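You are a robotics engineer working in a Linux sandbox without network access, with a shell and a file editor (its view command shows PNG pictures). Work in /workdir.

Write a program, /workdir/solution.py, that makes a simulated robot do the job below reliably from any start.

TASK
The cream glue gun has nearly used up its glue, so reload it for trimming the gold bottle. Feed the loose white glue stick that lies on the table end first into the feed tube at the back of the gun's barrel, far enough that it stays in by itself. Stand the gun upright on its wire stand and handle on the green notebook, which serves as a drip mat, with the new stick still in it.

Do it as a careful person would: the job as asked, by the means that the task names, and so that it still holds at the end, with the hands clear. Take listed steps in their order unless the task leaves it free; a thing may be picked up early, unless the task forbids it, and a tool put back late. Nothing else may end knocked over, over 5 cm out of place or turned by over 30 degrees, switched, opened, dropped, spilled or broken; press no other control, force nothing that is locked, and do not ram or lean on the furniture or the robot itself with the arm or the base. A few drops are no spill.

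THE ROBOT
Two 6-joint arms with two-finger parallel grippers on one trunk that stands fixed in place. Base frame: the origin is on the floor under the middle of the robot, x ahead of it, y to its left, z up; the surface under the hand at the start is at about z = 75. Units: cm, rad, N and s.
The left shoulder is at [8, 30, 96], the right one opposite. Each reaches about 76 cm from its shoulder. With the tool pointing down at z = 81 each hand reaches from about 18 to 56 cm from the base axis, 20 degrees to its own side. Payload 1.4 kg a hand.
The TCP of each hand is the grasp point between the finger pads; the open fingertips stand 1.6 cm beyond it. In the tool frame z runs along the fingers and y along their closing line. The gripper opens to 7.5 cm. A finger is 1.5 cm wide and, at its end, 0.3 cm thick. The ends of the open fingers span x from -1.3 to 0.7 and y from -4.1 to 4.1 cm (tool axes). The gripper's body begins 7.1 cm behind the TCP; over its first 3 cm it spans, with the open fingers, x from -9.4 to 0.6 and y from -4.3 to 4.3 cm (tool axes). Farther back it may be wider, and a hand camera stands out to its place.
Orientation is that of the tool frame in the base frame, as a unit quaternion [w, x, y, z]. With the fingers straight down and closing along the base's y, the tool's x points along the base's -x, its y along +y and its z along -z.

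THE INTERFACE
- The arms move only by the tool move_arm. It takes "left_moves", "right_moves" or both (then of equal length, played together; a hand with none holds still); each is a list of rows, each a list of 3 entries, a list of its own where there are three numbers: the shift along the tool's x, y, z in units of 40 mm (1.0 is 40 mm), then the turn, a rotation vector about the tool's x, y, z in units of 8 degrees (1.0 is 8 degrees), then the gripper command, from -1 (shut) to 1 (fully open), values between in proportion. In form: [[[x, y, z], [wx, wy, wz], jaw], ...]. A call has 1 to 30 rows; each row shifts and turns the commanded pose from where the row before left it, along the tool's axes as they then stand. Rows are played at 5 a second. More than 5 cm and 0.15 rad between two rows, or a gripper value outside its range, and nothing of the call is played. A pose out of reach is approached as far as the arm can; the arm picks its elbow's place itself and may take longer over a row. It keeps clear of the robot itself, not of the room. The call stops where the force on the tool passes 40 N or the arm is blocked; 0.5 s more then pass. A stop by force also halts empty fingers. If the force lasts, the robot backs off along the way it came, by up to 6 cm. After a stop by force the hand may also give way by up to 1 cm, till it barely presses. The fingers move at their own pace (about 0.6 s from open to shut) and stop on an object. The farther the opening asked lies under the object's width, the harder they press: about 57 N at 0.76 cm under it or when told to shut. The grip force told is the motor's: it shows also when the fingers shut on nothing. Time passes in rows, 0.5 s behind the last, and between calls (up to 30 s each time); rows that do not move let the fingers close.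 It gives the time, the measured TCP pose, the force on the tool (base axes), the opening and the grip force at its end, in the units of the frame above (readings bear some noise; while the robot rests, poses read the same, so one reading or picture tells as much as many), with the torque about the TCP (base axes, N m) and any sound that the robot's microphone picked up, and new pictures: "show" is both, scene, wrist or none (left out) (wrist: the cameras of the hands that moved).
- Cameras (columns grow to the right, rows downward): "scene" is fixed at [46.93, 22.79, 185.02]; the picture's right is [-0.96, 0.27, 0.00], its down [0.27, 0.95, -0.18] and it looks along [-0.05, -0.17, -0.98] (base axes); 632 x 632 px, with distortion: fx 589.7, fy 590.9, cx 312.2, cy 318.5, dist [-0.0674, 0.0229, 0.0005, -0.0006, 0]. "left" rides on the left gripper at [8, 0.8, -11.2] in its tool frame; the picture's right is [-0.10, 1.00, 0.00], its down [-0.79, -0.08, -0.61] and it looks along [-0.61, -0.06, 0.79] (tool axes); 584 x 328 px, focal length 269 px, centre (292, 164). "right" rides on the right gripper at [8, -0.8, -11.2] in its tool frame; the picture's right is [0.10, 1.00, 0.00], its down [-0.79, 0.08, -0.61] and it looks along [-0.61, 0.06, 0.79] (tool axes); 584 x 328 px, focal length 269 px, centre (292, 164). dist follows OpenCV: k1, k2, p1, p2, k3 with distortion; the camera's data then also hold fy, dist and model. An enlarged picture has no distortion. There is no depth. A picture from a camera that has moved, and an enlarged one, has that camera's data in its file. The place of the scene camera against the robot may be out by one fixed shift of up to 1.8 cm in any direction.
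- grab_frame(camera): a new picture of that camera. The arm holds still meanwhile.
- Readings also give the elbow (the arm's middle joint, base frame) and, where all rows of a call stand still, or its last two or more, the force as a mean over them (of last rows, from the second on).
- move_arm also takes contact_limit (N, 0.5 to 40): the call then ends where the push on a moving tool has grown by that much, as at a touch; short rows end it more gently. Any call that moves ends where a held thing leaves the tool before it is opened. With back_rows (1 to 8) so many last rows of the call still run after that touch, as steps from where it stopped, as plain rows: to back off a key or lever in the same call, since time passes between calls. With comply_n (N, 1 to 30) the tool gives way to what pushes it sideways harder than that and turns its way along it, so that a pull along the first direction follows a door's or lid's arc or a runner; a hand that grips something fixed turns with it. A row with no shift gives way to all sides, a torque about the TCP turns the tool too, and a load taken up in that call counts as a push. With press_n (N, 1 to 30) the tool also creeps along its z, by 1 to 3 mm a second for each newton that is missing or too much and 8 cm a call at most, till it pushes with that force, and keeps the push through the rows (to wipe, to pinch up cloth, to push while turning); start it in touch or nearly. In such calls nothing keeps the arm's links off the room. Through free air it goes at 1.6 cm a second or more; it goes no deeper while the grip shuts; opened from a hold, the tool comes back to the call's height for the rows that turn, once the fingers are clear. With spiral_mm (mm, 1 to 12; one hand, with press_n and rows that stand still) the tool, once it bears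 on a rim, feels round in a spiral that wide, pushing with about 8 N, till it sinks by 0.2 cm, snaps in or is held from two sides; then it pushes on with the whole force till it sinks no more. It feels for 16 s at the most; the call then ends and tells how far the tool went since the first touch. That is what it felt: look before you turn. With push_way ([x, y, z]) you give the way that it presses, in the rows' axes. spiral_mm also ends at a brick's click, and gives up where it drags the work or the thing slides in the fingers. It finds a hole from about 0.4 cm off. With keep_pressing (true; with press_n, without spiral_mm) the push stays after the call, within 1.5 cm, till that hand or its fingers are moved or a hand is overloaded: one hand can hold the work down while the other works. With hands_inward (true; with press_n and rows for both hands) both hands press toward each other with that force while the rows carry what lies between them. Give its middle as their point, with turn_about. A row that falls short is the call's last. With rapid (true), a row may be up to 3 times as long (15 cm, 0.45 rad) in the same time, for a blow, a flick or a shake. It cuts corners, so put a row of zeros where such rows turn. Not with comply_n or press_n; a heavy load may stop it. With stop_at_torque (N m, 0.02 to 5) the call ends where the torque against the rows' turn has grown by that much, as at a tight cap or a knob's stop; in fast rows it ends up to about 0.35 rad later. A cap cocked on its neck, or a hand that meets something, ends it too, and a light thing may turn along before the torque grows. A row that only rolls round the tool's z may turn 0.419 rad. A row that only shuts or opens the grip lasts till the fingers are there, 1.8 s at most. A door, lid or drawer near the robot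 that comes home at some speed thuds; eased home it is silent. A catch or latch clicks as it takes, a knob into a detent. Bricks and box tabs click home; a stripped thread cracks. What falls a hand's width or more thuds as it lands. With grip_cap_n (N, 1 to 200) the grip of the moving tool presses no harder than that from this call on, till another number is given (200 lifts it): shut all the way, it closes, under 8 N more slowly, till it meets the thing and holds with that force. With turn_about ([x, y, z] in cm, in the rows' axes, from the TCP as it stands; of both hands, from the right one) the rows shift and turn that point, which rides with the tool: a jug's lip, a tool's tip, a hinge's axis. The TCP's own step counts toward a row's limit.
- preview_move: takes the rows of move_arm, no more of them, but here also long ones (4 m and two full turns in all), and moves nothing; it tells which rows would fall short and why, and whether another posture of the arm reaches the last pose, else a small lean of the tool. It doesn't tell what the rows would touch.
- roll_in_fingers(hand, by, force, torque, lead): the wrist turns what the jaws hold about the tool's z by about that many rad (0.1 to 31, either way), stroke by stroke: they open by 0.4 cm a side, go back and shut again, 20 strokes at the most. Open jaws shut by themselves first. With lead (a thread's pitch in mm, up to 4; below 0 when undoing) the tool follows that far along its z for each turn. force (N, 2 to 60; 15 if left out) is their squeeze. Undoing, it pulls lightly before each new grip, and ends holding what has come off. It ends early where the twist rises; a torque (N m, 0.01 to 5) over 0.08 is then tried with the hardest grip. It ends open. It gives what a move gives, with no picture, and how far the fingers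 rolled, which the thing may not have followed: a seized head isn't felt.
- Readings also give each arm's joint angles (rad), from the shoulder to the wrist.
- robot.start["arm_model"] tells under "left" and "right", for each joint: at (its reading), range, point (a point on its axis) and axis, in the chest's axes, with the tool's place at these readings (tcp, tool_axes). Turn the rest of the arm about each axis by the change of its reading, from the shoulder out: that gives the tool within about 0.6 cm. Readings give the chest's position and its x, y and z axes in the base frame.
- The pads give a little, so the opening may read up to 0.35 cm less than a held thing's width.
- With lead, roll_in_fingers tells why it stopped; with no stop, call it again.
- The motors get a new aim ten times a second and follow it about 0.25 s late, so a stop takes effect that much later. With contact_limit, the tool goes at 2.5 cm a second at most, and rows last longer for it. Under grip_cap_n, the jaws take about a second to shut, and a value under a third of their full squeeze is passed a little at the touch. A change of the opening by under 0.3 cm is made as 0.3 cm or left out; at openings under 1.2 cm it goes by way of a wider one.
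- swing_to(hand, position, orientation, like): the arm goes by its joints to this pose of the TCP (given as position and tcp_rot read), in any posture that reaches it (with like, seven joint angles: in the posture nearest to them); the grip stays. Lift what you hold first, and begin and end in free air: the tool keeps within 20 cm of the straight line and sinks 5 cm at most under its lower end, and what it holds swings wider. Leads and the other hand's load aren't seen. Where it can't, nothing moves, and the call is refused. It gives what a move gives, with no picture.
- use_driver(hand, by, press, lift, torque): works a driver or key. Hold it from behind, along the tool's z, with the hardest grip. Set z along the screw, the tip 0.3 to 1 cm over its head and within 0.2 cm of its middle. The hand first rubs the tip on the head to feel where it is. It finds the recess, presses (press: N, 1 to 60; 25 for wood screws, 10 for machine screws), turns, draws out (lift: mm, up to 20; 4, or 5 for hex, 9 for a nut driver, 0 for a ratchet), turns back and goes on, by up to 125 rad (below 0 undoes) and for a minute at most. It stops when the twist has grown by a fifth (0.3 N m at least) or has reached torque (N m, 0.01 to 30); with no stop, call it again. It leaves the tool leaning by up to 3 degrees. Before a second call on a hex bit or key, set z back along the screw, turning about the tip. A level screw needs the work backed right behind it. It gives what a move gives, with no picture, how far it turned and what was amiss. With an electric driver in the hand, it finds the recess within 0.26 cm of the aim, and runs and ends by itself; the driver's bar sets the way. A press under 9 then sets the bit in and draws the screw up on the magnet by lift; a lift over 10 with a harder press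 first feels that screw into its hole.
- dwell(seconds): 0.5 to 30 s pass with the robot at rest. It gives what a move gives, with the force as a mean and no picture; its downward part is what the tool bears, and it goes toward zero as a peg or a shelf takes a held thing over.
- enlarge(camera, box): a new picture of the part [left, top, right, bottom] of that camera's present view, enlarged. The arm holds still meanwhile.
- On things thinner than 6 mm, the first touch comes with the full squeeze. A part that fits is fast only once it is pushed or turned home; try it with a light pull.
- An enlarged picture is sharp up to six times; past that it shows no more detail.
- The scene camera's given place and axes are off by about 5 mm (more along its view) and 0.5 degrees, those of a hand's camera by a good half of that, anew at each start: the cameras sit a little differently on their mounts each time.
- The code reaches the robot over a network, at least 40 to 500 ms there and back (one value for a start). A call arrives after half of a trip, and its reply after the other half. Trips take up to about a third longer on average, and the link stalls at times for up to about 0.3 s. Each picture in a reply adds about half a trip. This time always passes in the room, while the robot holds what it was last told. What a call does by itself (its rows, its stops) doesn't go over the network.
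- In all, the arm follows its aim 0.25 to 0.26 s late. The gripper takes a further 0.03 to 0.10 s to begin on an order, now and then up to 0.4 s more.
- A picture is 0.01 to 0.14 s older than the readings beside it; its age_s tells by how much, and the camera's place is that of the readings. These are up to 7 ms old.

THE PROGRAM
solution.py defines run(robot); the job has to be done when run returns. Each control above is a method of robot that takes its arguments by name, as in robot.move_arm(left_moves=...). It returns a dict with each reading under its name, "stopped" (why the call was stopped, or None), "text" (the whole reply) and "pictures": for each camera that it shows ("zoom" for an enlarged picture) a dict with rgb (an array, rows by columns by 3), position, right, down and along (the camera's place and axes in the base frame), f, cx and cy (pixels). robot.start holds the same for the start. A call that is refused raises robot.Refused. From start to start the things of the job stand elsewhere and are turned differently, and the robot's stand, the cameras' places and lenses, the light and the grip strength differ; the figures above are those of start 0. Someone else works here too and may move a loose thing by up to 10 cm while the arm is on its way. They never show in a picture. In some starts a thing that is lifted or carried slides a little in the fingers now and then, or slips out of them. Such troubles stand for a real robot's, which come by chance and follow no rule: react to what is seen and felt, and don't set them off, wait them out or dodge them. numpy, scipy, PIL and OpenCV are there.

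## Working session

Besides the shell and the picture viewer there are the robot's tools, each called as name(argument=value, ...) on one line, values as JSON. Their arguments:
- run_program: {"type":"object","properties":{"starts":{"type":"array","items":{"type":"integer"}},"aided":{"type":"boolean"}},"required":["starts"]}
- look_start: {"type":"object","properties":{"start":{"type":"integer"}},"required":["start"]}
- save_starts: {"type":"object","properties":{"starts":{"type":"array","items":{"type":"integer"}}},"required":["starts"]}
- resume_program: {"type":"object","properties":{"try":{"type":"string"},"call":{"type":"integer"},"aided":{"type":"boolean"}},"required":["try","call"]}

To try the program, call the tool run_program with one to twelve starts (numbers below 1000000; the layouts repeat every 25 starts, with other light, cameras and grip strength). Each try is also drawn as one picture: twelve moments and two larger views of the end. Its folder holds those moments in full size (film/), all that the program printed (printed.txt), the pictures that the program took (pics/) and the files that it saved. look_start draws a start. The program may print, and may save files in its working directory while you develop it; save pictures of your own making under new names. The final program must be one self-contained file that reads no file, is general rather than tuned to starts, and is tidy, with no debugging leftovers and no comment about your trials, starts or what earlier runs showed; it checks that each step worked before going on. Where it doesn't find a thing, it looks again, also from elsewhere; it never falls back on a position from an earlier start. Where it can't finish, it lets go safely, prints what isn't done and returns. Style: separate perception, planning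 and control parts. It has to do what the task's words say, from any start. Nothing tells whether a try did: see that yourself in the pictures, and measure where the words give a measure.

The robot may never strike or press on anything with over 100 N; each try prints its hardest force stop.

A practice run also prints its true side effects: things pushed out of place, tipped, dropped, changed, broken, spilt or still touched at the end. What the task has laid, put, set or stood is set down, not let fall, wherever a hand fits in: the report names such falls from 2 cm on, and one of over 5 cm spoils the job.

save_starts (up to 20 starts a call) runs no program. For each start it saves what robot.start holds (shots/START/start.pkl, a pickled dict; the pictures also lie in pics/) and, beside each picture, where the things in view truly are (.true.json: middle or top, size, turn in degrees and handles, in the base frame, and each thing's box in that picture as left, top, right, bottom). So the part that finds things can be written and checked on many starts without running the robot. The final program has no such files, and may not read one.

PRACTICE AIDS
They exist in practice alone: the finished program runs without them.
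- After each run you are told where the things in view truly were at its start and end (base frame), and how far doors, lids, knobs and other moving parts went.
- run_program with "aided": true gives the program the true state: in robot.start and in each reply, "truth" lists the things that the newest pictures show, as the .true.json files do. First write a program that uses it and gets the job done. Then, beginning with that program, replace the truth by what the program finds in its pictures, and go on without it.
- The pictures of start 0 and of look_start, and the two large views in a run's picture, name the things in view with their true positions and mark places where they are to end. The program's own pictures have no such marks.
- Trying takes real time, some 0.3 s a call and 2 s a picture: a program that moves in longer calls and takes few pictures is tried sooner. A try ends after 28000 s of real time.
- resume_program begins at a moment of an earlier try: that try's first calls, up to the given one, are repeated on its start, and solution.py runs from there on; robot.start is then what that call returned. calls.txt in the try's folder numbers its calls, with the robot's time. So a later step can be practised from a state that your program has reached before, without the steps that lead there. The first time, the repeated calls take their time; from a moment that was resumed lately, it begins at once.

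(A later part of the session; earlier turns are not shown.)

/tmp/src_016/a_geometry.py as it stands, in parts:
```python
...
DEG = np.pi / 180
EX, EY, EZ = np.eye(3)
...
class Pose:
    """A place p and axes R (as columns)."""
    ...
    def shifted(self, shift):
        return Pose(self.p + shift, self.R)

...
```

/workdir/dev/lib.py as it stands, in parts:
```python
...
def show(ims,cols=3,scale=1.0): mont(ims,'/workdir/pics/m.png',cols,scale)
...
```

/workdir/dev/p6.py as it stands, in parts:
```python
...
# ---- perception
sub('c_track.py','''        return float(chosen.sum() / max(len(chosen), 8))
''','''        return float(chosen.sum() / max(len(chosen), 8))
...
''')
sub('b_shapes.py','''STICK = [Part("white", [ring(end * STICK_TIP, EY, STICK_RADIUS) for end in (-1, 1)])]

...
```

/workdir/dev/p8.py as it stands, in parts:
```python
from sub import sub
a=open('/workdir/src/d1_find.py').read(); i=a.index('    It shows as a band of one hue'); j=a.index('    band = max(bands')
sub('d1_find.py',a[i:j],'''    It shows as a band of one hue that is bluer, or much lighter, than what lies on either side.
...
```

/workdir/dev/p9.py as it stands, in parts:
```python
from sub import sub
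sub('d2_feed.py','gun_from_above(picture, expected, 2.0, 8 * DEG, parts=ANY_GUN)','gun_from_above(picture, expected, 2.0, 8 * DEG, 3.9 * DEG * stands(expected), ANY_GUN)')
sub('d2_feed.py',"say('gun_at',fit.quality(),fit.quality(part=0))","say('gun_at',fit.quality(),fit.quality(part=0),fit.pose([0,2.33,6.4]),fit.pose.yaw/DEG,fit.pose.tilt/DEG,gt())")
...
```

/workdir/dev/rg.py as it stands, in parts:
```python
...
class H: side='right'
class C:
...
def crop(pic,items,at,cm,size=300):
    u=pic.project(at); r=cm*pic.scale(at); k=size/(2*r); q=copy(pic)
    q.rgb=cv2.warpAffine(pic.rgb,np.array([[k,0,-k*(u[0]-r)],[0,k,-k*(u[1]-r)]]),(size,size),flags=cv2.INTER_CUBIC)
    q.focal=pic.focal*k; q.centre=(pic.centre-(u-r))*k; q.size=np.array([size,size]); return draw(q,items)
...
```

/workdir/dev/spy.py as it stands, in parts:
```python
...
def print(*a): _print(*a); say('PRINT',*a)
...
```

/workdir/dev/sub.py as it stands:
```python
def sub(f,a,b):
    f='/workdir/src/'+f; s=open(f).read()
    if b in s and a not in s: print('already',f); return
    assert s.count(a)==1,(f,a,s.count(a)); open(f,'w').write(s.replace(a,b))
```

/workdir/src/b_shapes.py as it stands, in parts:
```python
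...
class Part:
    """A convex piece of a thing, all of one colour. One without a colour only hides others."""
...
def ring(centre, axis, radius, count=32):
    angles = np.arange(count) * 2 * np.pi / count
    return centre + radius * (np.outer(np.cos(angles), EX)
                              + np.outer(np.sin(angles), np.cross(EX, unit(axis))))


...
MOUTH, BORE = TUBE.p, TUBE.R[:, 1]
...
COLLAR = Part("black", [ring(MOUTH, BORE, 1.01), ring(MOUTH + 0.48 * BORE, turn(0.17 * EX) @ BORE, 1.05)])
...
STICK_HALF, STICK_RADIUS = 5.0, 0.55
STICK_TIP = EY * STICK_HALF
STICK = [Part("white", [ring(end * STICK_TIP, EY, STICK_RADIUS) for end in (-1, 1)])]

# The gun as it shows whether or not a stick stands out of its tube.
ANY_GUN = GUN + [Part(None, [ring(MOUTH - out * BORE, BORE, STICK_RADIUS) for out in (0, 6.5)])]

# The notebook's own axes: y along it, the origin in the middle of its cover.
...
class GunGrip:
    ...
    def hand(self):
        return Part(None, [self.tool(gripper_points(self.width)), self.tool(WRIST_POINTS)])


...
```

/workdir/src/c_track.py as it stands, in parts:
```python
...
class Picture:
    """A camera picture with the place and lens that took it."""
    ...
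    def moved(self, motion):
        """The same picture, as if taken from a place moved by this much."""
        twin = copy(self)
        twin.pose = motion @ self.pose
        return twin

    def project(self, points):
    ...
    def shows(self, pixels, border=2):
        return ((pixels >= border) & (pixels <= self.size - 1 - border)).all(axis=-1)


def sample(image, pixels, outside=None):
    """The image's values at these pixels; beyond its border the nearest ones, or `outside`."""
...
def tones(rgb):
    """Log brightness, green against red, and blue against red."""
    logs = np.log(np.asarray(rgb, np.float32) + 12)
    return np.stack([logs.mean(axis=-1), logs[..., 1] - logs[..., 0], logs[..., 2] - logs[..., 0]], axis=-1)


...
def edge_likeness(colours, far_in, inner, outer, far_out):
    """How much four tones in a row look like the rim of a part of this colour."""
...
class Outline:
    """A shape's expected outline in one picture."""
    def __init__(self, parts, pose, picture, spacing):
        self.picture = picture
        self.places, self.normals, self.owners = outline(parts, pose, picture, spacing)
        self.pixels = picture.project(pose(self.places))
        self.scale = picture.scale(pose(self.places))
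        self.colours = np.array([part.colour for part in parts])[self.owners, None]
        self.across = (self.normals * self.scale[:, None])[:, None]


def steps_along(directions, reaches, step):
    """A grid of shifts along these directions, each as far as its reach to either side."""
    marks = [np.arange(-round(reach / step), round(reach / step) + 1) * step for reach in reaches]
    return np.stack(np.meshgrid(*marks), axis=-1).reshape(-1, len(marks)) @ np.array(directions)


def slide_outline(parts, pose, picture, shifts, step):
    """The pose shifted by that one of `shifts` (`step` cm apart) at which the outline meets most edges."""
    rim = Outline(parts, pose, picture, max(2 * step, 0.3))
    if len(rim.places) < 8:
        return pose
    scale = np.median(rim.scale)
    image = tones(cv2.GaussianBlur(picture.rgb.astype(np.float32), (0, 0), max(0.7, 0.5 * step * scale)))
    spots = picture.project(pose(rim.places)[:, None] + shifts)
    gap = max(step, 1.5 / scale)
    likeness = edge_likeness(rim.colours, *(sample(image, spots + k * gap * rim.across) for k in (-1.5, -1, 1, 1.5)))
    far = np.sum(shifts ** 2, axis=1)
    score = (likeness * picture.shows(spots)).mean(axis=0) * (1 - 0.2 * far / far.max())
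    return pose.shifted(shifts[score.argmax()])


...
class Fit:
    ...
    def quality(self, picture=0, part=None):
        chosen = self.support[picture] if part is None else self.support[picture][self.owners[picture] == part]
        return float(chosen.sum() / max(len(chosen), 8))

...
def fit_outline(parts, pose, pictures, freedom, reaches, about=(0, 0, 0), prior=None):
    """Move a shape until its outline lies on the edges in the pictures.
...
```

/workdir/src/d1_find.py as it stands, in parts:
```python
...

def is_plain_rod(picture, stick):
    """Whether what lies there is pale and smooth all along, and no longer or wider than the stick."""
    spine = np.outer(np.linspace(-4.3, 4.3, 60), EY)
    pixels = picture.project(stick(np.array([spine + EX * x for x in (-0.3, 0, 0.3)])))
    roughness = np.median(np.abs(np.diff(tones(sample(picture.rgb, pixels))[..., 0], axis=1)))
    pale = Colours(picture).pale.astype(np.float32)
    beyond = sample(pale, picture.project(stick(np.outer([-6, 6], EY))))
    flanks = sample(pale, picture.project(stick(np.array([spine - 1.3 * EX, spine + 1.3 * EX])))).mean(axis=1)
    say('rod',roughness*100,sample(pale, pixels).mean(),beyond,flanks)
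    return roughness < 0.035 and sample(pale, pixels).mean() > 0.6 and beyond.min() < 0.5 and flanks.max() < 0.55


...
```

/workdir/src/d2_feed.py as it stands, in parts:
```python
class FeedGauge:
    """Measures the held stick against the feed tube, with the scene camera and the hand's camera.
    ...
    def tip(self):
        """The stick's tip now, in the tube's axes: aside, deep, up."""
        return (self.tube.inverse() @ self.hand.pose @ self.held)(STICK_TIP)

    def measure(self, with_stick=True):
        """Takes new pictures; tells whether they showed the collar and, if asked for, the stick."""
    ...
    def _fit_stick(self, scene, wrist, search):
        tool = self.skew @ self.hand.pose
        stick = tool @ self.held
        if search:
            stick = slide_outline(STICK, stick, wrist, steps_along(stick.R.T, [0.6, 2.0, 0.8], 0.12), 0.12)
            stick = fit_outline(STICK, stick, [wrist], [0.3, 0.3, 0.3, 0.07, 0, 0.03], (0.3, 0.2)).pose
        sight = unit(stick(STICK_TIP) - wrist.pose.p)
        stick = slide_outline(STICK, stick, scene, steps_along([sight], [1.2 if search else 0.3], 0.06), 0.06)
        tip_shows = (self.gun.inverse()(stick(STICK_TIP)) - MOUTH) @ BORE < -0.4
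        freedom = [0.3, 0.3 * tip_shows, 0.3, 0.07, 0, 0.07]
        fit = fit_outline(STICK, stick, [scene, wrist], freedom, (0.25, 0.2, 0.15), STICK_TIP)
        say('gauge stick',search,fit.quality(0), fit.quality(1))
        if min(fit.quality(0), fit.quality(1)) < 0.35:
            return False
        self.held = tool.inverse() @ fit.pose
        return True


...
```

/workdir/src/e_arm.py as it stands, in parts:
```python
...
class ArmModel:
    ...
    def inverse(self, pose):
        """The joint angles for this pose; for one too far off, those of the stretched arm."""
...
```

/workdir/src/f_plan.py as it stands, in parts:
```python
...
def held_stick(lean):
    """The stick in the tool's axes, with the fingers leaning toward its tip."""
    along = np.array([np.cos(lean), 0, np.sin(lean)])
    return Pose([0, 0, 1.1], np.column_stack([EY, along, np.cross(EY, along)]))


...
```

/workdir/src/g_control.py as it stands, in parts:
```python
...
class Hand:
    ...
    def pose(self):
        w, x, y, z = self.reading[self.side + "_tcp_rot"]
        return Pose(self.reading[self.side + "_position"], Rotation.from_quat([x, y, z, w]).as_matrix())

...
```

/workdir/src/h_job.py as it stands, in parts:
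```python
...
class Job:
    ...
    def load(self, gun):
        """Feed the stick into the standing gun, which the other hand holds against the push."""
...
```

```bash
cd /workdir; cat dev/rg.py dev/lib.py dev/mk.sh dev/final.py dev/sub.py; cat src/g_control.py
```

```text
exec(open('/workdir/dev/lib.py').read()); import re,os
say=lambda *a:None
class H: side='right'
class C:
    def close_up(s,name,*a): return s.s if name=='scene' else s.w
def true_depth(r):
    s,t=tr(r,'glue stick'),tr(r,'glue gun feed tube')
    return 9-np.linalg.norm(np.subtract(s['centre'],t['top'])) if s and t else np.nan
def sessions(run):
    """lists of call indices at which the gauge measured with the stick, one list per attempt, with the gun pose"""
    out=[];gun=None;new=True
    for i,l in lines(run,'] '):
        if 'held_gun' in l:
            v=[float(x) for x in re.findall(r'-?\d+\.?\d*',l.split('held_gun')[1])]; gun=(i,v); new=True
        if 'gauge stick' in l:
            if new: out.append((gun,[])); new=False
            if i not in out[-1][1]: out[-1][1].append(i)
    return out
def last_pic(L,i):
    while not L[i][1].get('pictures'): i-=1
    return i
def replay(run,L,session,lean=28):
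    (gi,v),calls=session
    R=turn(EZ*v[4]*DEG)@turn([v[7]*DEG,-v[6]*DEG,0]); gun=Pose(np.array(v[1:4])-R@[0,2.33,6.4],R)
    h,c=H(),C(); g=FeedGauge(c,h,gun,held_stick(lean*DEG))
    for i in calls:
        k=last_pic(L,i); c.s,c.w=pic_at(L,k-1),pic_at(L,k); h.pose=pose_at(L,k,'right')
        ok=g.measure(); yield i,ok,g,c,true_depth(L[k][1])
def crop(pic,items,at,cm,size=300):
    u=pic.project(at); r=cm*pic.scale(at); k=size/(2*r); q=copy(pic)
    q.rgb=cv2.warpAffine(pic.rgb,np.array([[k,0,-k*(u[0]-r)],[0,k,-k*(u[1]-r)]]),(size,size),flags=cv2.INTER_CUBIC)
    q.focal=pic.focal*k; q.centre=(pic.centre-(u-r))*k; q.size=np.array([size,size]); return draw(q,items)
def views(g,c,cm=3,size=300):
    it=[([COLLAR],g.gun),(STICK,g.skew@g.hand.pose@g.held)]; at=g.gun(MOUTH-1.5*BORE)
    return crop(c.s,it,at,cm,size),crop(c.w.moved(g.skew),it,at,cm,size)
import glob,pickle,sys,json,time
sys.path.insert(0,'/workdir/dev')
exec(compile(''.join(open(f).read() for f in sorted(glob.glob('/workdir/src/*.py'))),'/workdir/solution_all.py','exec'))
from mont import mont
np.set_printoptions(precision=2,suppress=True,linewidth=200)
def draw(pic,items,scale=1.0):
    im=cv2.resize(pic.rgb,None,fx=scale,fy=scale,interpolation=cv2.INTER_CUBIC)
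    for parts,pose in items:
        pl,n,o=outline(parts,pose,pic,.2)
        for u,k in zip((pic.project(pose(pl))+.5)*scale-.5,o):
            cv2.circle(im,(int(u[0]*16),int(u[1]*16)),14,{'black':(0,255,0),'cream':(0,0,255),'white':(255,0,255)}.get(parts[k].colour,(0,255,255)),-1,cv2.LINE_AA,4)
    return im
def load(run): return pickle.load(open(sorted(glob.glob(f'/workdir/runs/{run}*/log.pkl'),key=len)[0],'rb'))
def tr(rep,name):
    for t in rep.get('truth') or []:
        if t['name']==name: return t
def say(*a): print(*a)
def pose_at(L,i,side):
    r=[x for n,x in L[:i+1] if side+'_position' in x][-1]; w,x,y,z=r[side+'_tcp_rot']
    return Pose(r[side+'_position'],Rotation.from_quat([x,y,z,w]).as_matrix())
def pic_at(L,i): return Picture(list(L[i][1]['pictures'].values())[0])
def models(st):
    chest=Pose(st["chest position"],np.array(st["chest axes"]).T); return [ArmModel(st['arm_model'][s],chest) for s in('left','right')]
def show(ims,cols=3,scale=1.0): mont(ims,'/workdir/pics/m.png',cols,scale)
def tdepth(): return None
def gt(): return None
def true_gun(r):
    g,tb,ws=(tr(r,k) for k in('glue gun','glue gun feed tube','wire stand'))
    if not(g and tb and ws): return None
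    W=np.array([g['centre'],g['handles'][0],tb['top'],ws['pivot'],ws['handles'][0]])
    M=np.array([[0,-7.3,81.4],[0,-13.4,79.2],[0,-6.2,84.9],[0,-.6,78.7],[0,-.9,75.2]])-[0,-9.63,75]
    R=Rotation.align_vectors(W-W.mean(0),M-M.mean(0))[0].as_matrix()
    return Pose(W.mean(0)-R@M.mean(0),R)
def lines(run,key):
    import re
    d=sorted(glob.glob(f'/workdir/runs/{run}*'),key=len)[0]
    return [(int(re.match(r'\[(\d+)\]',l).group(1)),l.strip()) for l in open(d+'/log.txt') if key in l]
def tg(L,i):
    while true_gun(L[i][1]) is None: i-=1
    return true_gun(L[i][1])
def saved(run,n):
    from PIL import Image
    f=glob.glob(f'/workdir/runs/{run}/pics/{n:03d}_*.png')[0]
    d=json.load(open(f[:-4]+'.json')); d['rgb']=np.array(Image.open(f).convert('RGB'))
    return Picture(d)
#!/bin/bash
cd /workdir; cat src/*.py dev/spy.py "$@" > solution.py; echo "run=_wrap(run)" >> solution.py; python3 -c "import solution"
import glob,re,ast,sys
text=''.join(open(f).read() for f in sorted(glob.glob('/workdir/src/*.py')))
text=''.join(l for l in text.splitlines(True) if not re.match(r'\s*say\(',l)).rstrip()+'\n'
assert 'say(' not in text and 'tdepth' not in text and 'gt()' not in text and 'truth' not in text
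tree=ast.parse(text)
loads={n.id for n in ast.walk(tree) if isinstance(n,ast.Name) and isinstance(n.ctx,ast.Load)}
attrs={n.attr for n in ast.walk(tree) if isinstance(n,ast.Attribute) and isinstance(n.ctx,ast.Load)}
for n in ast.walk(tree):
    if isinstance(n,(ast.Import,ast.ImportFrom)):
        for a in n.names:
            if (a.asname or a.name) not in loads: print('unused import',a.name)
    if isinstance(n,(ast.FunctionDef,ast.ClassDef)) and not n.name.startswith('__') and n.name not in loads|attrs: print('unused def',n.name)
    if isinstance(n,ast.Attribute) and isinstance(n.ctx,ast.Store) and n.attr not in attrs: print('unused attr',n.attr,n.lineno)
    if isinstance(n,ast.FunctionDef):
        ld={m.id for m in ast.walk(n) if isinstance(m,ast.Name) and isinstance(m.ctx,ast.Load)}
        for m in ast.walk(n):
            if isinstance(m,ast.Name) and isinstance(m.ctx,ast.Store) and m.id not in ld and m.id!='_': print('unused local',n.name,m.id)
        for a in n.args.args:
            if a.arg not in ld and a.arg not in('self','cls'): print('unused arg',n.name,a.arg)
for n in tree.body:
    if isinstance(n,ast.Assign):
        for m in ast.walk(n):
            if isinstance(m,ast.Name) and isinstance(m.ctx,ast.Store) and m.id not in loads: print('unused global',m.id)
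import builtins
stores={n.id for n in ast.walk(tree) if isinstance(n,ast.Name) and isinstance(n.ctx,ast.Store)}|{n.name for n in ast.walk(tree) if isinstance(n,(ast.FunctionDef,ast.ClassDef,ast.ExceptHandler))}|{n.arg for n in ast.walk(tree) if isinstance(n,ast.arg)}|{a.asname or a.name for n in ast.walk(tree) if isinstance(n,(ast.Import,ast.ImportFrom)) for a in n.names}
print('undefined',loads-stores-set(dir(builtins)))
for i,l in enumerate(text.splitlines(),1):
    if len(l)>120: print('long',i,len(l))
open('/workdir/solution.py','w').write(text); print(len(text.splitlines()),'lines')
def sub(f,a,b):
    f='/workdir/src/'+f; s=open(f).read()
    if b in s and a not in s: print('already',f); return
    assert s.count(a)==1,(f,a,s.count(a)); open(f,'w').write(s.replace(a,b))
# ======================================================================================
# Control: hands and cameras
# ======================================================================================

class Hand:
    """One arm, moved to poses in the base frame."""

    FULL_GAP = 7.5
    STIFFNESS = np.array([8000.0, 8000, 8000, 1000, 1000, 1000])       # of the joints, N cm a rad
    FRICTION_PLAY = np.array([3.0, 12.0, 7.0, 7.0, 7.0, 4.5]) / 1000   # lead that a joint needs to move

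    def __init__(self, robot, side):
        self.robot, self.side = robot, side
        self.reading = robot.start
        chest = Pose(robot.start["chest position"], np.array(robot.start["chest axes"]).T)
        self.model = ArmModel(robot.start["arm_model"][side], chest)
        self.aim = self.pose
        self.last_way = np.zeros(6)     # which way each joint was last told to turn
        self.opening = self.gap if robot.start[side + "_grip_force"] < 5 else 0.0

    @property
    def pose(self):
        w, x, y, z = self.reading[self.side + "_tcp_rot"]
        return Pose(self.reading[self.side + "_position"], Rotation.from_quat([x, y, z, w]).as_matrix())

    @property
    def gap(self):
        return self.reading[self.side + "_finger_gap"]

    @property
    def holding(self):
        return self.opening == 0 and self.gap > 0.5

    def rows(self, aims):
        """The rows of move_arm that lead from the present aim through these."""
        jaw = float(np.clip(2 * self.opening / self.FULL_GAP - 1, -1, 1))
        changes = [a.inverse() @ b for a, b in zip([self.aim] + aims, aims)]
        return [[(c.p / 4).tolist(), (turn_vector(c.R) / (8 * DEG)).tolist(), jaw] for c in changes]

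    def note(self, reading, aim):
        """Take in the reply to a move toward `aim`; after a stop the arm aims at where it is."""
        self.reading = reading
        change = self.model.inverse(aim) - self.model.inverse(self.aim)
        self.last_way = np.where(np.abs(change) > 0.002, np.sign(change), self.last_way)
        played = not reading["stopped"] and "out of reach" not in reading["text"]
        self.aim = aim if played else self.pose
        return played

    def follow(self, poses, step=2.5, rest=0, helper=None):
        """Command the tool through these poses, `step` cm a row. Tells whether all rows were played.

        `helper` is the other hand with a pose that it is to go to meanwhile.
        """
        aims = []
        for pose in poses:
            start = aims[-1] if aims else self.aim
            count = max(1, int(np.ceil(max(start.distance(pose) / step, start.angle(pose) / min(0.13, 0.05 * step)))))
            aims += [start.toward(pose, (i + 1) / count) for i in range(count)]
        ways = {self: aims}
        if helper is not None:
            other, goal = helper
            ways[other] = [other.aim.toward(goal, (i + 1) / len(aims)) for i in range(len(aims))]
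        for first in range(0, len(aims) + rest, 30):
            legs = {hand: (way + way[-1:] * rest)[first:first + 30] for hand, way in ways.items()}
            reading = self.robot.move_arm(**{hand.side + "_moves": hand.rows(leg) for hand, leg in legs.items()})
            if not all([hand.note(reading, leg[-1]) for hand, leg in legs.items()]):
                return False
        return True

    def move(self, goal, step=2.5, rest=0):
        return self.follow(self.model.route(self.aim, goal), step, rest)

    def rise(self, height, step=2.5):
        return height <= 0 or self.move(self.model.in_reach(self.aim.shifted(EZ * height)), step)

    def park(self, place=0):
        """Go up, clear of what stands on the table, and then to a lookout."""
        self.rise(TABLE_Z + 21 - self.pose.p[2])
        self.move(lookout(self.model, place))

    def set_opening(self, opening):
        self.opening = opening
        return self.follow([self.aim], rest=2)

    def nudge(self, goal):
        """One step toward a near pose, with the lead that the joints' friction takes."""
        joints = self.model.inverse(self.pose)
        change, lead = self.model.inverse(goal) - joints, self.model.inverse(self.aim) - joints
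        way = np.sign(change) * (np.abs(change) > 0.002)
        lead += change + 0.8 * self.FRICTION_PLAY * way * (way != self.last_way)
        return self.follow([self.model.forward(self.model.limited(joints + lead))[0]], 1.0)

    def settle(self, goal, tolerance=0.2, tries=4, most_lag=4.5):
        """Work off what friction and load leave between the tool and its goal."""
        for _ in range(tries):
            if goal.distance(self.pose) < tolerance and goal.angle(self.pose) < 1.5 * DEG:
                return
            if self.aim.distance(self.pose) > most_lag:
                self.follow([self.pose])
                raise Trouble(f"something holds the {self.side} hand back")
            self.nudge(goal)

    def pressing(self, aim, force, point=(0, 0, 0)):
        """`aim` with the joints led on by as much as it takes to put this force on `point` (tool axes)."""
        joints = self.model.inverse(aim)
        lead = self.model.jacobian(joints, aim(point))[:3].T @ force / self.STIFFNESS
        return self.model.forward(self.model.limited(joints + lead))[0]

    def press(self, aim, force, point=(0, 0, 0), helper=None):
        return self.follow([self.pressing(aim, force, point)], 0.35, rest=1, helper=helper)

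    def trimmed(self, shift, point, way):
        """The aim with `point` shifted; across `way` only by the joints that slide in a stroke along it."""
        joints = self.model.inverse(self.aim)
        slopes = self.model.jacobian(joints, self.aim(point))
        rates = np.abs(np.linalg.lstsq(slopes, [*way, 0, 0, 0], rcond=None)[0])
        ease = np.minimum(1.5 * rates / self.FRICTION_PLAY, 1) ** 2 / np.linalg.norm(slopes[:3], axis=0).clip(15)
        eased, ahead = slopes[:3] * ease, way * (shift @ way)
        change = ease * np.linalg.solve(eased.T @ eased + 0.01 * np.eye(6), eased.T @ (shift - ahead))
        return self.model.forward(joints + change)[0].shifted(ahead)

    def stroke(self, aim, way, run_up=1.5):
        """Draw back and come to `aim` along `way` with the joints sliding.

        Friction then leaves the tool about the same distance off its aim each time.
        """
        joints = self.model.inverse(aim.shifted(-run_up * way))
        slack = np.clip(2 * (joints - self.model.inverse(aim)), -2 * self.FRICTION_PLAY, 2 * self.FRICTION_PLAY)
        drawn = self.model.forward(joints + slack)[0]
        return self.follow([drawn, drawn] + [aim.shifted(-back * way) for back in np.linspace(run_up, 0, 7)], 1.5)


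class Cameras:
    """Takes pictures, whole or enlarged round given points."""

    def __init__(self, robot, hands):
        self.robot = robot
        self.hands = {hand.side: hand for hand in hands}
        self.lenses = {name: self.whole(name) for name in ("scene", *self.hands)}
        self.mounts = {side: hand.pose.inverse() @ self.lenses[side].pose for side, hand in self.hands.items()}

    def whole(self, name):
        return Picture(self.robot.grab_frame(camera=name)["pictures"][name])

    def viewpoints(self):
        """Names of cameras to look with, one after the other; the free hands move in between."""
        yield "scene"
        free = [hand for hand in self.hands.values() if not hand.holding]
        for place in (0, 1):
            for hand in free:
                hand.park(place)
            yield "scene"
        for hand in free:
            for place in (1, 2, 3):
                hand.park(place)
                yield hand.side
            hand.park()

    def close_up(self, name, points, border):
        """An enlarged picture that shows these points with `border` cm round them."""
        lens = self.lenses[name]
        if name in self.hands:
            lens.pose = self.hands[name].pose @ self.mounts[name]
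        points = np.atleast_2d(points)
        pixels, room = lens.project(points), border * lens.scale(points)[:, None]
        low = np.clip((pixels - room).min(axis=0), 0, lens.size)
        high = np.clip((pixels + room).max(axis=0), 0, lens.size)
        size = lens.size * np.clip(((high - low) / lens.size).max(), 1 / 6, 1)
        corner = np.clip((low + high - size) / 2, 0, lens.size - size)
        box = [int(round(v)) for v in (*corner, *(corner + size))]
        return Picture(self.robot.enlarge(camera=name, box=box)["pictures"]["zoom"])
```

```bash
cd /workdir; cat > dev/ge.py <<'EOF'
exec(open('/workdir/dev/rg.py').read())
from multiprocessing import Pool
S=pickle.load(open('/workdir/dev/gauge.pkl','rb'))
def play(s):
    run,gp,gR,items=s
    h,c=H(),C(); g=FeedGauge(c,h,Pose(gp,gR),held_stick(28*DEG))
    for call,sp,wp,hp,hR,td in items:
        c.s,c.w=Picture(sp),Picture(wp); h.pose=Pose(hp,hR)
        ok=g.measure(); yield call,ok,g,c,td
def one(k):
    return [(call,ok,g.tip.copy(),td,g.held(STICK_TIP)) for call,ok,g,c,td in play(S[k])]
if __name__=='__main__':
    t=time.time()
    with Pool(2) as p: R=p.map(one,range(len(S)))
    pickle.dump(R,open('/tmp/ge_%s.pkl'%sys.argv[1],'wb'))
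    E=[]
    for k,(s,r) in enumerate(zip(S,R)):
        e=[x[2][1]-x[3] for x in r[1:]]
        E+=[v for v,x in zip(e,r[1:]) if x[1] and np.isfinite(v)]
        print(k,s[0],''.join('+' if x[1] else '-' for x in r),np.array(e))
    E=np.array(E); print('n',len(E),'median',np.median(E),'mad',np.median(np.abs(E-np.median(E))),'p95',np.percentile(np.abs(E-np.median(E)),95),'fails',sum(not x[1] for r in R for x in r),time.time()-t)
EOF
export OMP_NUM_THREADS=1 OPENBLAS_NUM_THREADS=1; cd dev; python3 ge.py base
```

```text
0 016_start25 ++++ [-0.03 -0.06 -0.03]
1 016_start26 ++++++ [-0.1  -0.04  0.02 -0.04  0.  ]
2 016_start27 ++++ [-0.07 -0.06 -0.01]
3 016_start28 +++++ [-0.11 -0.09 -0.06 -0.01]
4 016_start29 ++++ [ 0.   -0.05 -0.07]
5 016_start30 ++++ [-0.11 -0.    0.05]
6 016_start31 ++++ [-0.04 -0.03 -0.12]
7 016_start32 ++++ [-0.04 -0.03 -0.11]
8 016_start33 ++++ [-0.08 -0.1  -0.13]
9 016_start34 +++++ [-0.02 -0.01 -0.09 -0.04]
10 016_start35 ++++ [-0.01 -0.05  0.05]
11 016_start36 ++++ [-0.08 -0.05 -0.12]
12 018_start50 ++++ [-0.03 -0.08 -0.05]
13 018_start51 ++++ [-0.05 -0.07 -0.04]
14 018_start52 ++++ [0.01 0.02 0.07]
15 018_start53 ++++ [-0.05 -0.07 -0.05]
16 018_start54 ++++ [-0.05 -0.05 -0.04]
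17 018_start55 - []
18 018_start55 ++++ [ 0.02 -0.01  0.02]
19 018_start56 ++++ [-0.02 -0.04 -0.05]
20 018_start57 +++ [ 0.05 -0.01]
21 018_start58 ++ [1.24]
22 018_start58 ++++ [-0.04 -0.02 -0.05]
23 018_start59 ++++++ [-0.07 -0.12 -0.07 -0.11 -0.01]
24 021_start50 ++++ [-0.09 -0.05 -0.  ]
25 021_start52 ++++ [-0.04 -0.06  0.  ]
26 021_start53 ++++ [nan nan nan]
27 021_start54 ++++ [-0.02 -0.03 -0.05]
28 021_start55 - []
29 021_start56 ++++ [-0.1  -0.17 -0.01]
30 021_start57 +++ [-0.06 -0.01]
31 021_start57 -+++ [-0.08 -0.1   0.01]
32 021_start58 +++++ [-0.04 -0.05 -0.   -0.05]
33 021_start59 ++++ [-0.01 -0.04  0.03]
34 025_start51 ++++ [nan nan nan]
35 027_start51 ++++ [-0.03 -0.03 -0.06]
36 028_start79 ++++ [-0.03 -0.05 -0.  ]
37 028_start80 ++++ [-0.1  -0.04  0.01]
38 028_start81 ++++ [-0.06 -0.02 -0.04]
39 028_start82 ++++ [-0.15 -0.12 -0.06]
40 028_start83 ++++ [-0.05 -0.1  -0.11]
41 028_start84 ++++ [-0.05 -0.02  0.02]
42 028_start85 ++++ [-0.02 -0.01 -0.01]
43 028_start86 ++++ [-0.08 -0.04 -0.03]
44 028_start87 ++++ [-0.09 -0.11 -0.04]
45 033_start16 ++++ [-0.01 -0.04 -0.07]
46 033_start24 ++++ [-0.03 -0.02 -0.04]
47 033_start253 ++++ [ 0.06  0.06 -0.01]
48 033_start264 ++++ [-0.   -0.05 -0.06]
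49 034_start105 ++++ [-0.1  -0.02 -0.04]
50 034_start126 ++++ [-0.    0.03 -0.08]
51 034_start136 ++++ [-0.1  -0.01 -0.11]
52 034_start213 --- [0.48 0.24]
53 034_start213 +-+-+- [-0.05  0.07  0.19  0.53  0.66]
54 034_start213 +-+--- [0.02 0.35 0.29 0.3  0.3 ]
55 034_start213 +-+-+- [0.   0.43 0.44 0.78 0.76]
56 034_start213 --- [0.4  0.34]
57 034_start213 +-+-+- [0.42 0.74 0.69 1.09 1.14]
58 034_start217 ++++ [-0.06 -0.11 -0.12]
59 034_start223 +++-+- [-0.04 -0.    0.01 -0.08  0.  ]
60 034_start223 -+++-+ [ 0.79  0.02 -0.02 -0.06 -0.03]
61 034_start244 ++++ [-0.03  0.01 -0.02]
62 034_start253 ++++ [-0.03 -0.08 -0.06]
63 034_start255 ++++ [ 0.04  0.06 -0.03]
64 034_start264 ++++ [ 0.   -0.01 -0.05]
65 034_start292 ++++++ [0.5  0.39 0.42 0.52 0.54]
66 034_start292 ++++++ [0.43 0.46 0.52 0.79 0.78]
67 034_start349 ++++ [ 0.05 -0.06  0.02]
n 189 median -0.035092510442206404 mad 0.029958000174445054 p95 0.5547489576887275 fails 26 57.53108263015747
```

```bash
cd /workdir/dev; export OMP_NUM_THREADS=1 OPENBLAS_NUM_THREADS=1; cat > v1.py <<'EOF'
import sys
__name__='x'
exec(open('ge.py').read())
ims=[]
for a in sys.argv[1:]:
    k,js=a.split(':'); js=[int(j) for j in js.split(',')]
    for j,(call,ok,g,c,td) in enumerate(play(S[int(k)])):
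        if j in js:
            at=g.gun(MOUTH-1.5*BORE) if j else (g.skew@g.hand.pose@g.held)(STICK_TIP-EY)
            it=[([COLLAR],g.gun),(STICK,g.skew@g.hand.pose@g.held)]
            w=c.w.moved(g.skew)
            ims+=[crop(c.s,[],at,3,300),crop(c.s,it,at,3,300),crop(w,[],at,3,300),crop(w,it,at,3,300)]
            print(k,j,ok,g.tip,td)
show(ims,4)
EOF
python3 v1.py 65:0,1 53:0,1 60:1
```

```text
65 0 True [-5.19 -1.44  0.57] -3.0486513768139165
65 1 True [-0.33 -1.74 -0.38] -2.2418859627733294
53 0 True [-3.59 -2.01  2.78] -2.970380110923788
53 1 False [-0.65 -1.31 -0.61] -1.2659631793612007
60 1 True [-4.07 -2.97  1.77] -3.753430910935297
```

View /workdir/pics/m.png

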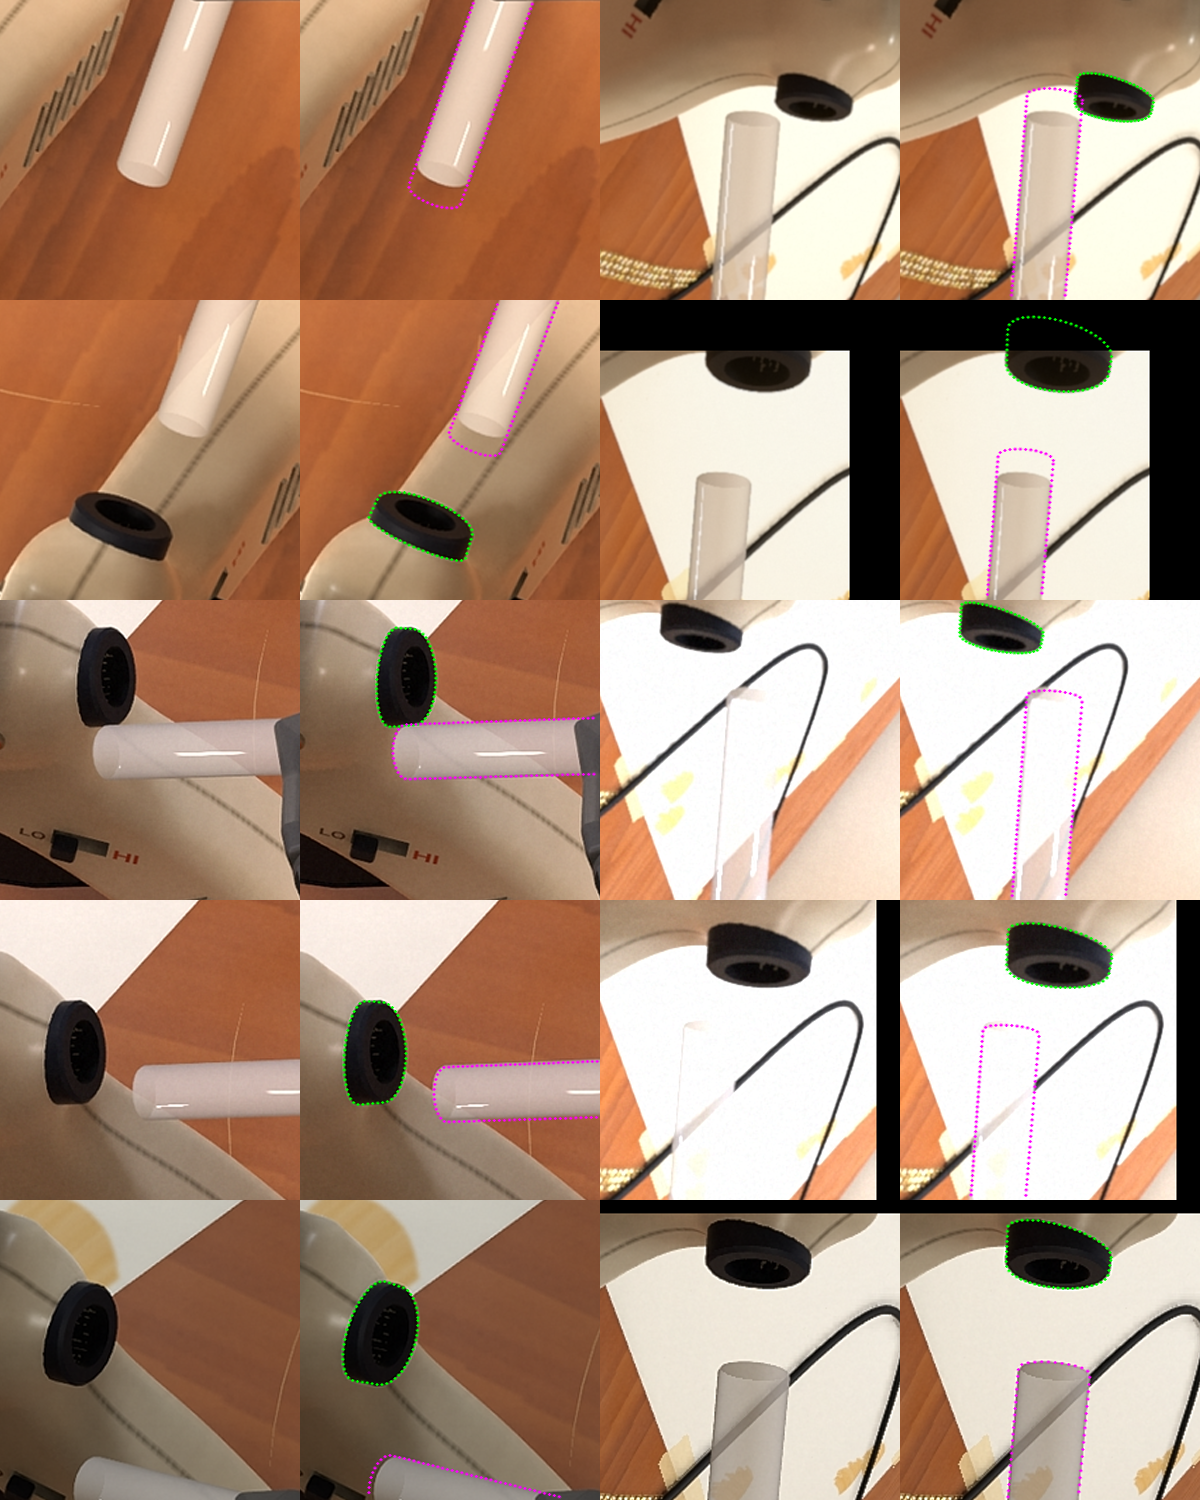

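```bash
cd /workdir/dev; export OMP_NUM_THREADS=1 OPENBLAS_NUM_THREADS=1; cat > /tmp/p1.py <<'EOF'
exec(open('/workdir/dev/sub.py').read())
sub('c_track.py','''        self.across = (self.normals * self.scale[:, None])[:, None]

''','''        self.across = (self.normals * self.scale[:, None])[:, None]

    def edges_met(self, pose, shifts, step):
        """For each point and each of these shifts (`step` cm apart): how much it looks like an edge there."""
        scale = np.median(self.scale)
        image = tones(cv2.GaussianBlur(self.picture.rgb.astype(np.float32), (0, 0), max(0.7, 0.5 * step * scale)))
        spots = self.picture.project(pose(self.places)[:, None] + shifts)
        gap = max(step, 1.5 / scale) * self.across
        likeness = edge_likeness(self.colours, *(sample(image, spots + k * gap) for k in (-1.5, -1, 1, 1.5)))
        return likeness * self.picture.shows(spots)

''')
sub('c_track.py','''    scale = np.median(rim.scale)
    image = tones(cv2.GaussianBlur(picture.rgb.astype(np.float32), (0, 0), max(0.7, 0.5 * step * scale)))
    spots = picture.project(pose(rim.places)[:, None] + shifts)
    gap = max(step, 1.5 / scale)
    likeness = edge_likeness(rim.colours, *(sample(image, spots + k * gap * rim.across) for k in (-1.5, -1, 1, 1.5)))
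    far = np.sum(shifts ** 2, axis=1)
    score = (likeness * picture.shows(spots)).mean(axis=0) * (1 - 0.2 * far / far.max())
''','''    far = np.sum(shifts ** 2, axis=1)
    score = rim.edges_met(pose, shifts, step).mean(axis=0) * (1 - 0.2 * far / far.max())
''')
sub('b_shapes.py','''STICK = [Part("white", [ring(end * STICK_TIP, EY, STICK_RADIUS) for end in (-1, 1)])]
''','''STICK = [Part("white", [ring(end * STICK_TIP, EY, STICK_RADIUS) for end in (-1, 1)])]

# The held stick: its front, which stands clear of the hand, and the rest.
HELD_STICK = [Part("white", [ring(y * EY, EY, STICK_RADIUS) for y in (2.8, end * STICK_HALF)]) for end in (1, -1)]
''')
sub('d1_find.py','''def is_plain_rod(''','''def slide_to_tip(stick, pictures):
    """The stick shifted along itself, to where these pictures show its two sides to end in a face."""
    shifts = steps_along([stick.R[:, 1]], [1.2], 0.04)
    score = np.zeros(len(shifts))
    for picture in pictures:
        rim = Outline(STICK, stick, picture, 0.2)
        behind = STICK_HALF - rim.places[:, 1]
        face, sides = behind < 1e-3, (behind >= 1e-3) & (behind < 1)
        if face.any():
            here, beyond = (rim.edges_met(stick, shifts + ahead * stick.R[:, 1], 0.08) for ahead in (0, 1.2))
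            score += here[face].sum(axis=0) + 0.5 * (here - beyond)[sides].sum(axis=0)
    return stick.shifted(shifts[score.argmax()])


def is_plain_rod(''')
sub('d2_feed.py','''        tip_shows = (self.gun.inverse()(stick(STICK_TIP)) - MOUTH) @ BORE < -0.4
        freedom = [0.3, 0.3 * tip_shows, 0.3, 0.07, 0, 0.07]
        fit = fit_outline(STICK, stick, [scene, wrist], freedom, (0.25, 0.2, 0.15), STICK_TIP)
        say('gauge stick',search,fit.quality(0), fit.quality(1))
        if min(fit.quality(0), fit.quality(1)) < 0.35:
            return False
''','''        both, freedom = [scene, wrist], np.array([0.3, 0, 0.3, 0.07, 0, 0.07])
        stick = fit_outline(STICK, stick, both, freedom, (0.25,), STICK_TIP).pose
        if np.linalg.norm(stick(STICK_TIP) - self.gun(MOUTH + BORE)) > 1.45:     # the tip is clear of the mouth
            stick, freedom[1] = slide_to_tip(stick, both), 0.1
        fit = fit_outline(HELD_STICK, stick, both, freedom, (0.2, 0.15), STICK_TIP)
        say('gauge stick',search,fit.quality(0,0), fit.quality(1,0))
        if min(fit.quality(0, part=0), fit.quality(1, part=0)) < 0.35:
            return False
''')
EOF
python3 /tmp/p1.py
python3 - <<'EOF'
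import re
s=open('/workdir/dev/ge.py').read()
s=s.replace("def one(k):\n    return [(call,ok,g.tip.copy(),td,g.held(STICK_TIP)) for call,ok,g,c,td in play(S[k])]",
"""Q=[]
def say(*a):
    if a[0]=='gauge stick': Q.append(a[1:])
def one(k):
    out=[]
    for call,ok,g,c,td in play(S[k]):
        out.append((call,ok,g.tip.copy(),td,g.held(STICK_TIP),list(Q))); Q.clear()
    return out""")
s=s.replace("np.array(e))","np.array(e),' '.join('%d/%d'%(100*x[5][-1][-2],100*x[5][-1][-1]) if x[5] else '.' for x in r))")
open('/workdir/dev/ge.py','w').write(s)
EOF
python3 ge.py a
```

```text
0 016_start25 ++++ [-0.03 -0.06 -0.03] 94/80 76/78 81/84 59/58
1 016_start26 ++++++ [-0.1  -0.04  0.02 -0.04  0.  ] 81/81 89/77 83/82 84/78 85/80 85/80
2 016_start27 ++++ [-0.07 -0.06 -0.01] 71/82 81/78 81/79 61/57
3 016_start28 +++++ [-0.11 -0.09 -0.05 -0.01] 81/75 86/80 86/82 84/84 65/60
4 016_start29 ++++ [ 0.01 -0.06 -0.07] 83/82 98/79 89/81 64/62
5 016_start30 ++++ [-0.11 -0.01  0.05] 83/83 88/82 87/78 59/52
6 016_start31 ++++ [-0.04 -0.03 -0.12] 98/77 85/71 68/67 59/62
7 016_start32 ++++ [-0.04 -0.01 -0.1 ] 98/77 92/69 89/76 61/55
8 016_start33 ++++ [-0.08 -0.11 -0.13] 79/79 86/79 84/80 63/57
9 016_start34 +++++ [-0.02 -0.01 -0.09 -0.04] 96/70 69/84 72/82 63/83 54/58
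10 016_start35 ++++ [-0.   -0.05  0.05] 98/81 77/81 76/80 60/55
11 016_start36 ++++ [-0.08 -0.05 -0.12] 97/83 79/80 79/83 61/55
12 018_start50 ++++ [-0.03 -0.08 -0.04] 98/83 70/80 70/83 53/56
13 018_start51 ++++ [-0.05 -0.07 -0.04] 76/76 88/84 84/84 67/59
14 018_start52 ++++ [0.01 0.03 0.09] 66/78 89/78 79/82 55/53
15 018_start53 ++++ [-0.05 -0.07 -0.05] 86/83 77/60 69/84 54/60
16 018_start54 ++++ [-0.06 -0.05 -0.04] 98/81 93/75 90/83 64/59
17 018_start55 - [] 10/17
18 018_start55 ++++ [ 0.02 -0.01  0.02] 71/78 86/80 93/82 65/58
19 018_start56 ++++ [-0.02 -0.04 -0.05] 94/81 81/83 84/89 67/66
20 018_start57 +++ [ 0.05 -0.01] 71/65 89/82 88/83
21 018_start58 ++ [1.25] 95/78 97/77
22 018_start58 ++++ [-0.04 -0.02 -0.05] 94/78 80/83 80/83 63/58
23 018_start59 ++++++ [-0.07 -0.12 -0.06 -0.11 -0.01] 75/79 91/85 72/84 67/74 83/83 76/75
24 021_start50 ++++ [-0.09 -0.05 -0.  ] 81/81 69/83 67/83 52/55
25 021_start52 ++++ [-0.04 -0.05  0.01] 74/78 96/78 79/82 53/54
26 021_start53 ++++ [nan nan nan] 94/62 76/85 74/64 51/43
27 021_start54 ++++ [-0.02 -0.03 -0.05] 98/71 90/80 88/79 63/59
28 021_start55 - [] 8/14
29 021_start56 ++++ [-0.1  -0.16 -0.01] 91/81 80/84 82/87 61/57
30 021_start57 +++ [-0.06 -0.01] 96/75 89/84 84/83
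31 021_start57 ++++ [-0.09 -0.09  0.01] 77/58 87/79 82/76 62/50
32 021_start58 +++++ [-0.05 -0.05  0.   -0.05] 95/77 81/80 79/84 80/84 57/55
33 021_start59 ++++ [-0.01 -0.03  0.03] 65/76 92/82 74/84 57/55
34 025_start51 ++++ [nan nan nan] 96/62 87/87 92/87 63/63
35 027_start51 ++++ [-0.04 -0.03 -0.06] 86/72 85/81 78/80 57/57
36 028_start79 ++++ [-0.03 -0.04  0.  ] 96/86 73/82 73/81 56/59
37 028_start80 ++++ [-0.1  -0.04 -0.23] 97/73 88/59 85/62 86/53
38 028_start81 ++++ [-0.06 -0.02 -0.04] 98/83 69/83 61/84 53/53
39 028_start82 ++++ [-0.14 -0.13 -0.06] 98/81 68/84 75/83 63/60
40 028_start83 ++++ [-0.05 -0.1  -0.11] 96/83 63/83 74/83 64/62
41 028_start84 ++++ [-0.05 -0.02  0.02] 81/67 99/85 91/85 61/54
42 028_start85 ++++ [-0.02 -0.01 -0.02] 98/83 84/82 82/82 70/61
43 028_start86 ++++ [-0.08 -0.04 -0.04] 78/84 68/83 60/82 43/58
44 028_start87 ++++ [-0.09 -0.11 -0.04] 97/69 78/82 74/80 56/59
45 033_start16 ++++ [-0.01 -0.04 -0.07] 96/80 79/85 79/83 69/66
46 033_start24 ++++ [-0.03 -0.02 -0.03] 77/86 97/73 89/82 61/56
47 033_start253 ++++ [ 0.07  0.06 -0.01] 68/78 88/82 98/78 70/59
48 033_start264 ++++ [-0.   -0.05 -0.06] 81/86 97/85 84/86 54/59
49 034_start105 ++++ [-0.1  -0.02 -0.04] 81/79 82/71 80/77 64/55
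50 034_start126 ++++ [ 0.    0.03 -0.08] 88/65 72/79 77/78 49/40
51 034_start136 ++++ [-0.1  -0.01 -0.11] 98/60 69/72 75/67 61/52
52 034_start213 --- [0.48 0.24] 80/5 83/8 84/4
53 034_start213 ------ [ 0.1  -0.05  0.08  0.06  0.19] 77/13 81/4 67/13 97/6 42/7 51/17
54 034_start213 ------ [-0.03 -0.05 -0.1  -0.11 -0.1 ] 74/13 97/7 88/4 33/8 36/6 98/5
55 034_start213 ------ [-0.01  0.08  0.1   0.06  0.03] 77/12 98/10 86/5 36/7 98/3 98/17
56 034_start213 --- [0.4  0.34] 79/2 86/12 86/6
57 034_start213 +----- [ 0.07 -0.   -0.05 -0.02  0.03] 78/43 99/5 91/2 97/4 96/4 56/13
58 034_start217 ++++ [-0.06 -0.11 -0.12] 85/81 96/83 90/83 70/56
59 034_start223 ++++++ [-0.04 -0.    0.   -0.08 -0.04] 91/56 70/79 77/72 53/46 76/75 51/50
60 034_start223 ++++++ [ 0.79  0.02 -0.02 -0.07 -0.03] 67/73 69/84 79/76 76/72 55/47 74/70
61 034_start244 ++++ [-0.03  0.01 -0.02] 98/64 92/76 90/73 63/46
62 034_start253 ++++ [-0.03 -0.08 -0.06] 67/74 91/80 96/77 68/55
63 034_start255 ++++ [ 0.04  0.06 -0.03] 80/73 89/76 96/74 71/46
64 034_start264 ++++ [ 0.   -0.01 -0.05] 83/70 96/86 84/84 55/57
65 034_start292 ++++++ [ 0.08 -0.03 -0.02 -0.    0.02] 93/78 86/79 85/83 75/69 87/83 66/63
66 034_start292 ++++++ [-0.02 -0.06  0.02 -0.02 -0.04] 95/72 82/78 84/73 75/73 84/82 71/70
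67 034_start349 ++++ [ 0.05 -0.05  0.02] 98/77 79/75 70/83 48/57
n 185 median -0.03700785599959033 mad 0.02699627491395251 p95 0.09445639089099496 fails 31 52.52383995056152
```

```bash
cd /workdir/dev; export OMP_NUM_THREADS=1 OPENBLAS_NUM_THREADS=1; python3 v1.py 37:2,3 21:0,1 50:3; grep -n "tip\|dab\|entered" ../runs/028_start80/log.txt | head -20
```

```text
37 2 True [-0.03 -0.72 -0.14] -0.6793594829410043
37 3 True [-0.01  0.02  0.02] 0.25128580876023676
21 0 True [-4.18 -1.28  1.95] -2.2365475124701835
21 1 True [-4.57 -2.27  1.55] -3.517188182655076
50 3 True [ 0.04  0.17 -0.01] 0.24842871251110665
20:[45] tip [-3.91 -2.6   1.78] [ 4.18 -0.2   3.38] [0.89 0.   0.46]
23:[49] tip [-0.29 -1.23 -0.2 ] 0.31
26:[52] tip [-0.03 -0.72 -0.14] 0.32
27:[53] dab [-0.01  0.01 -0.05]
30:[56] entered? [-0.01  0.26  0.02] 0.25
```

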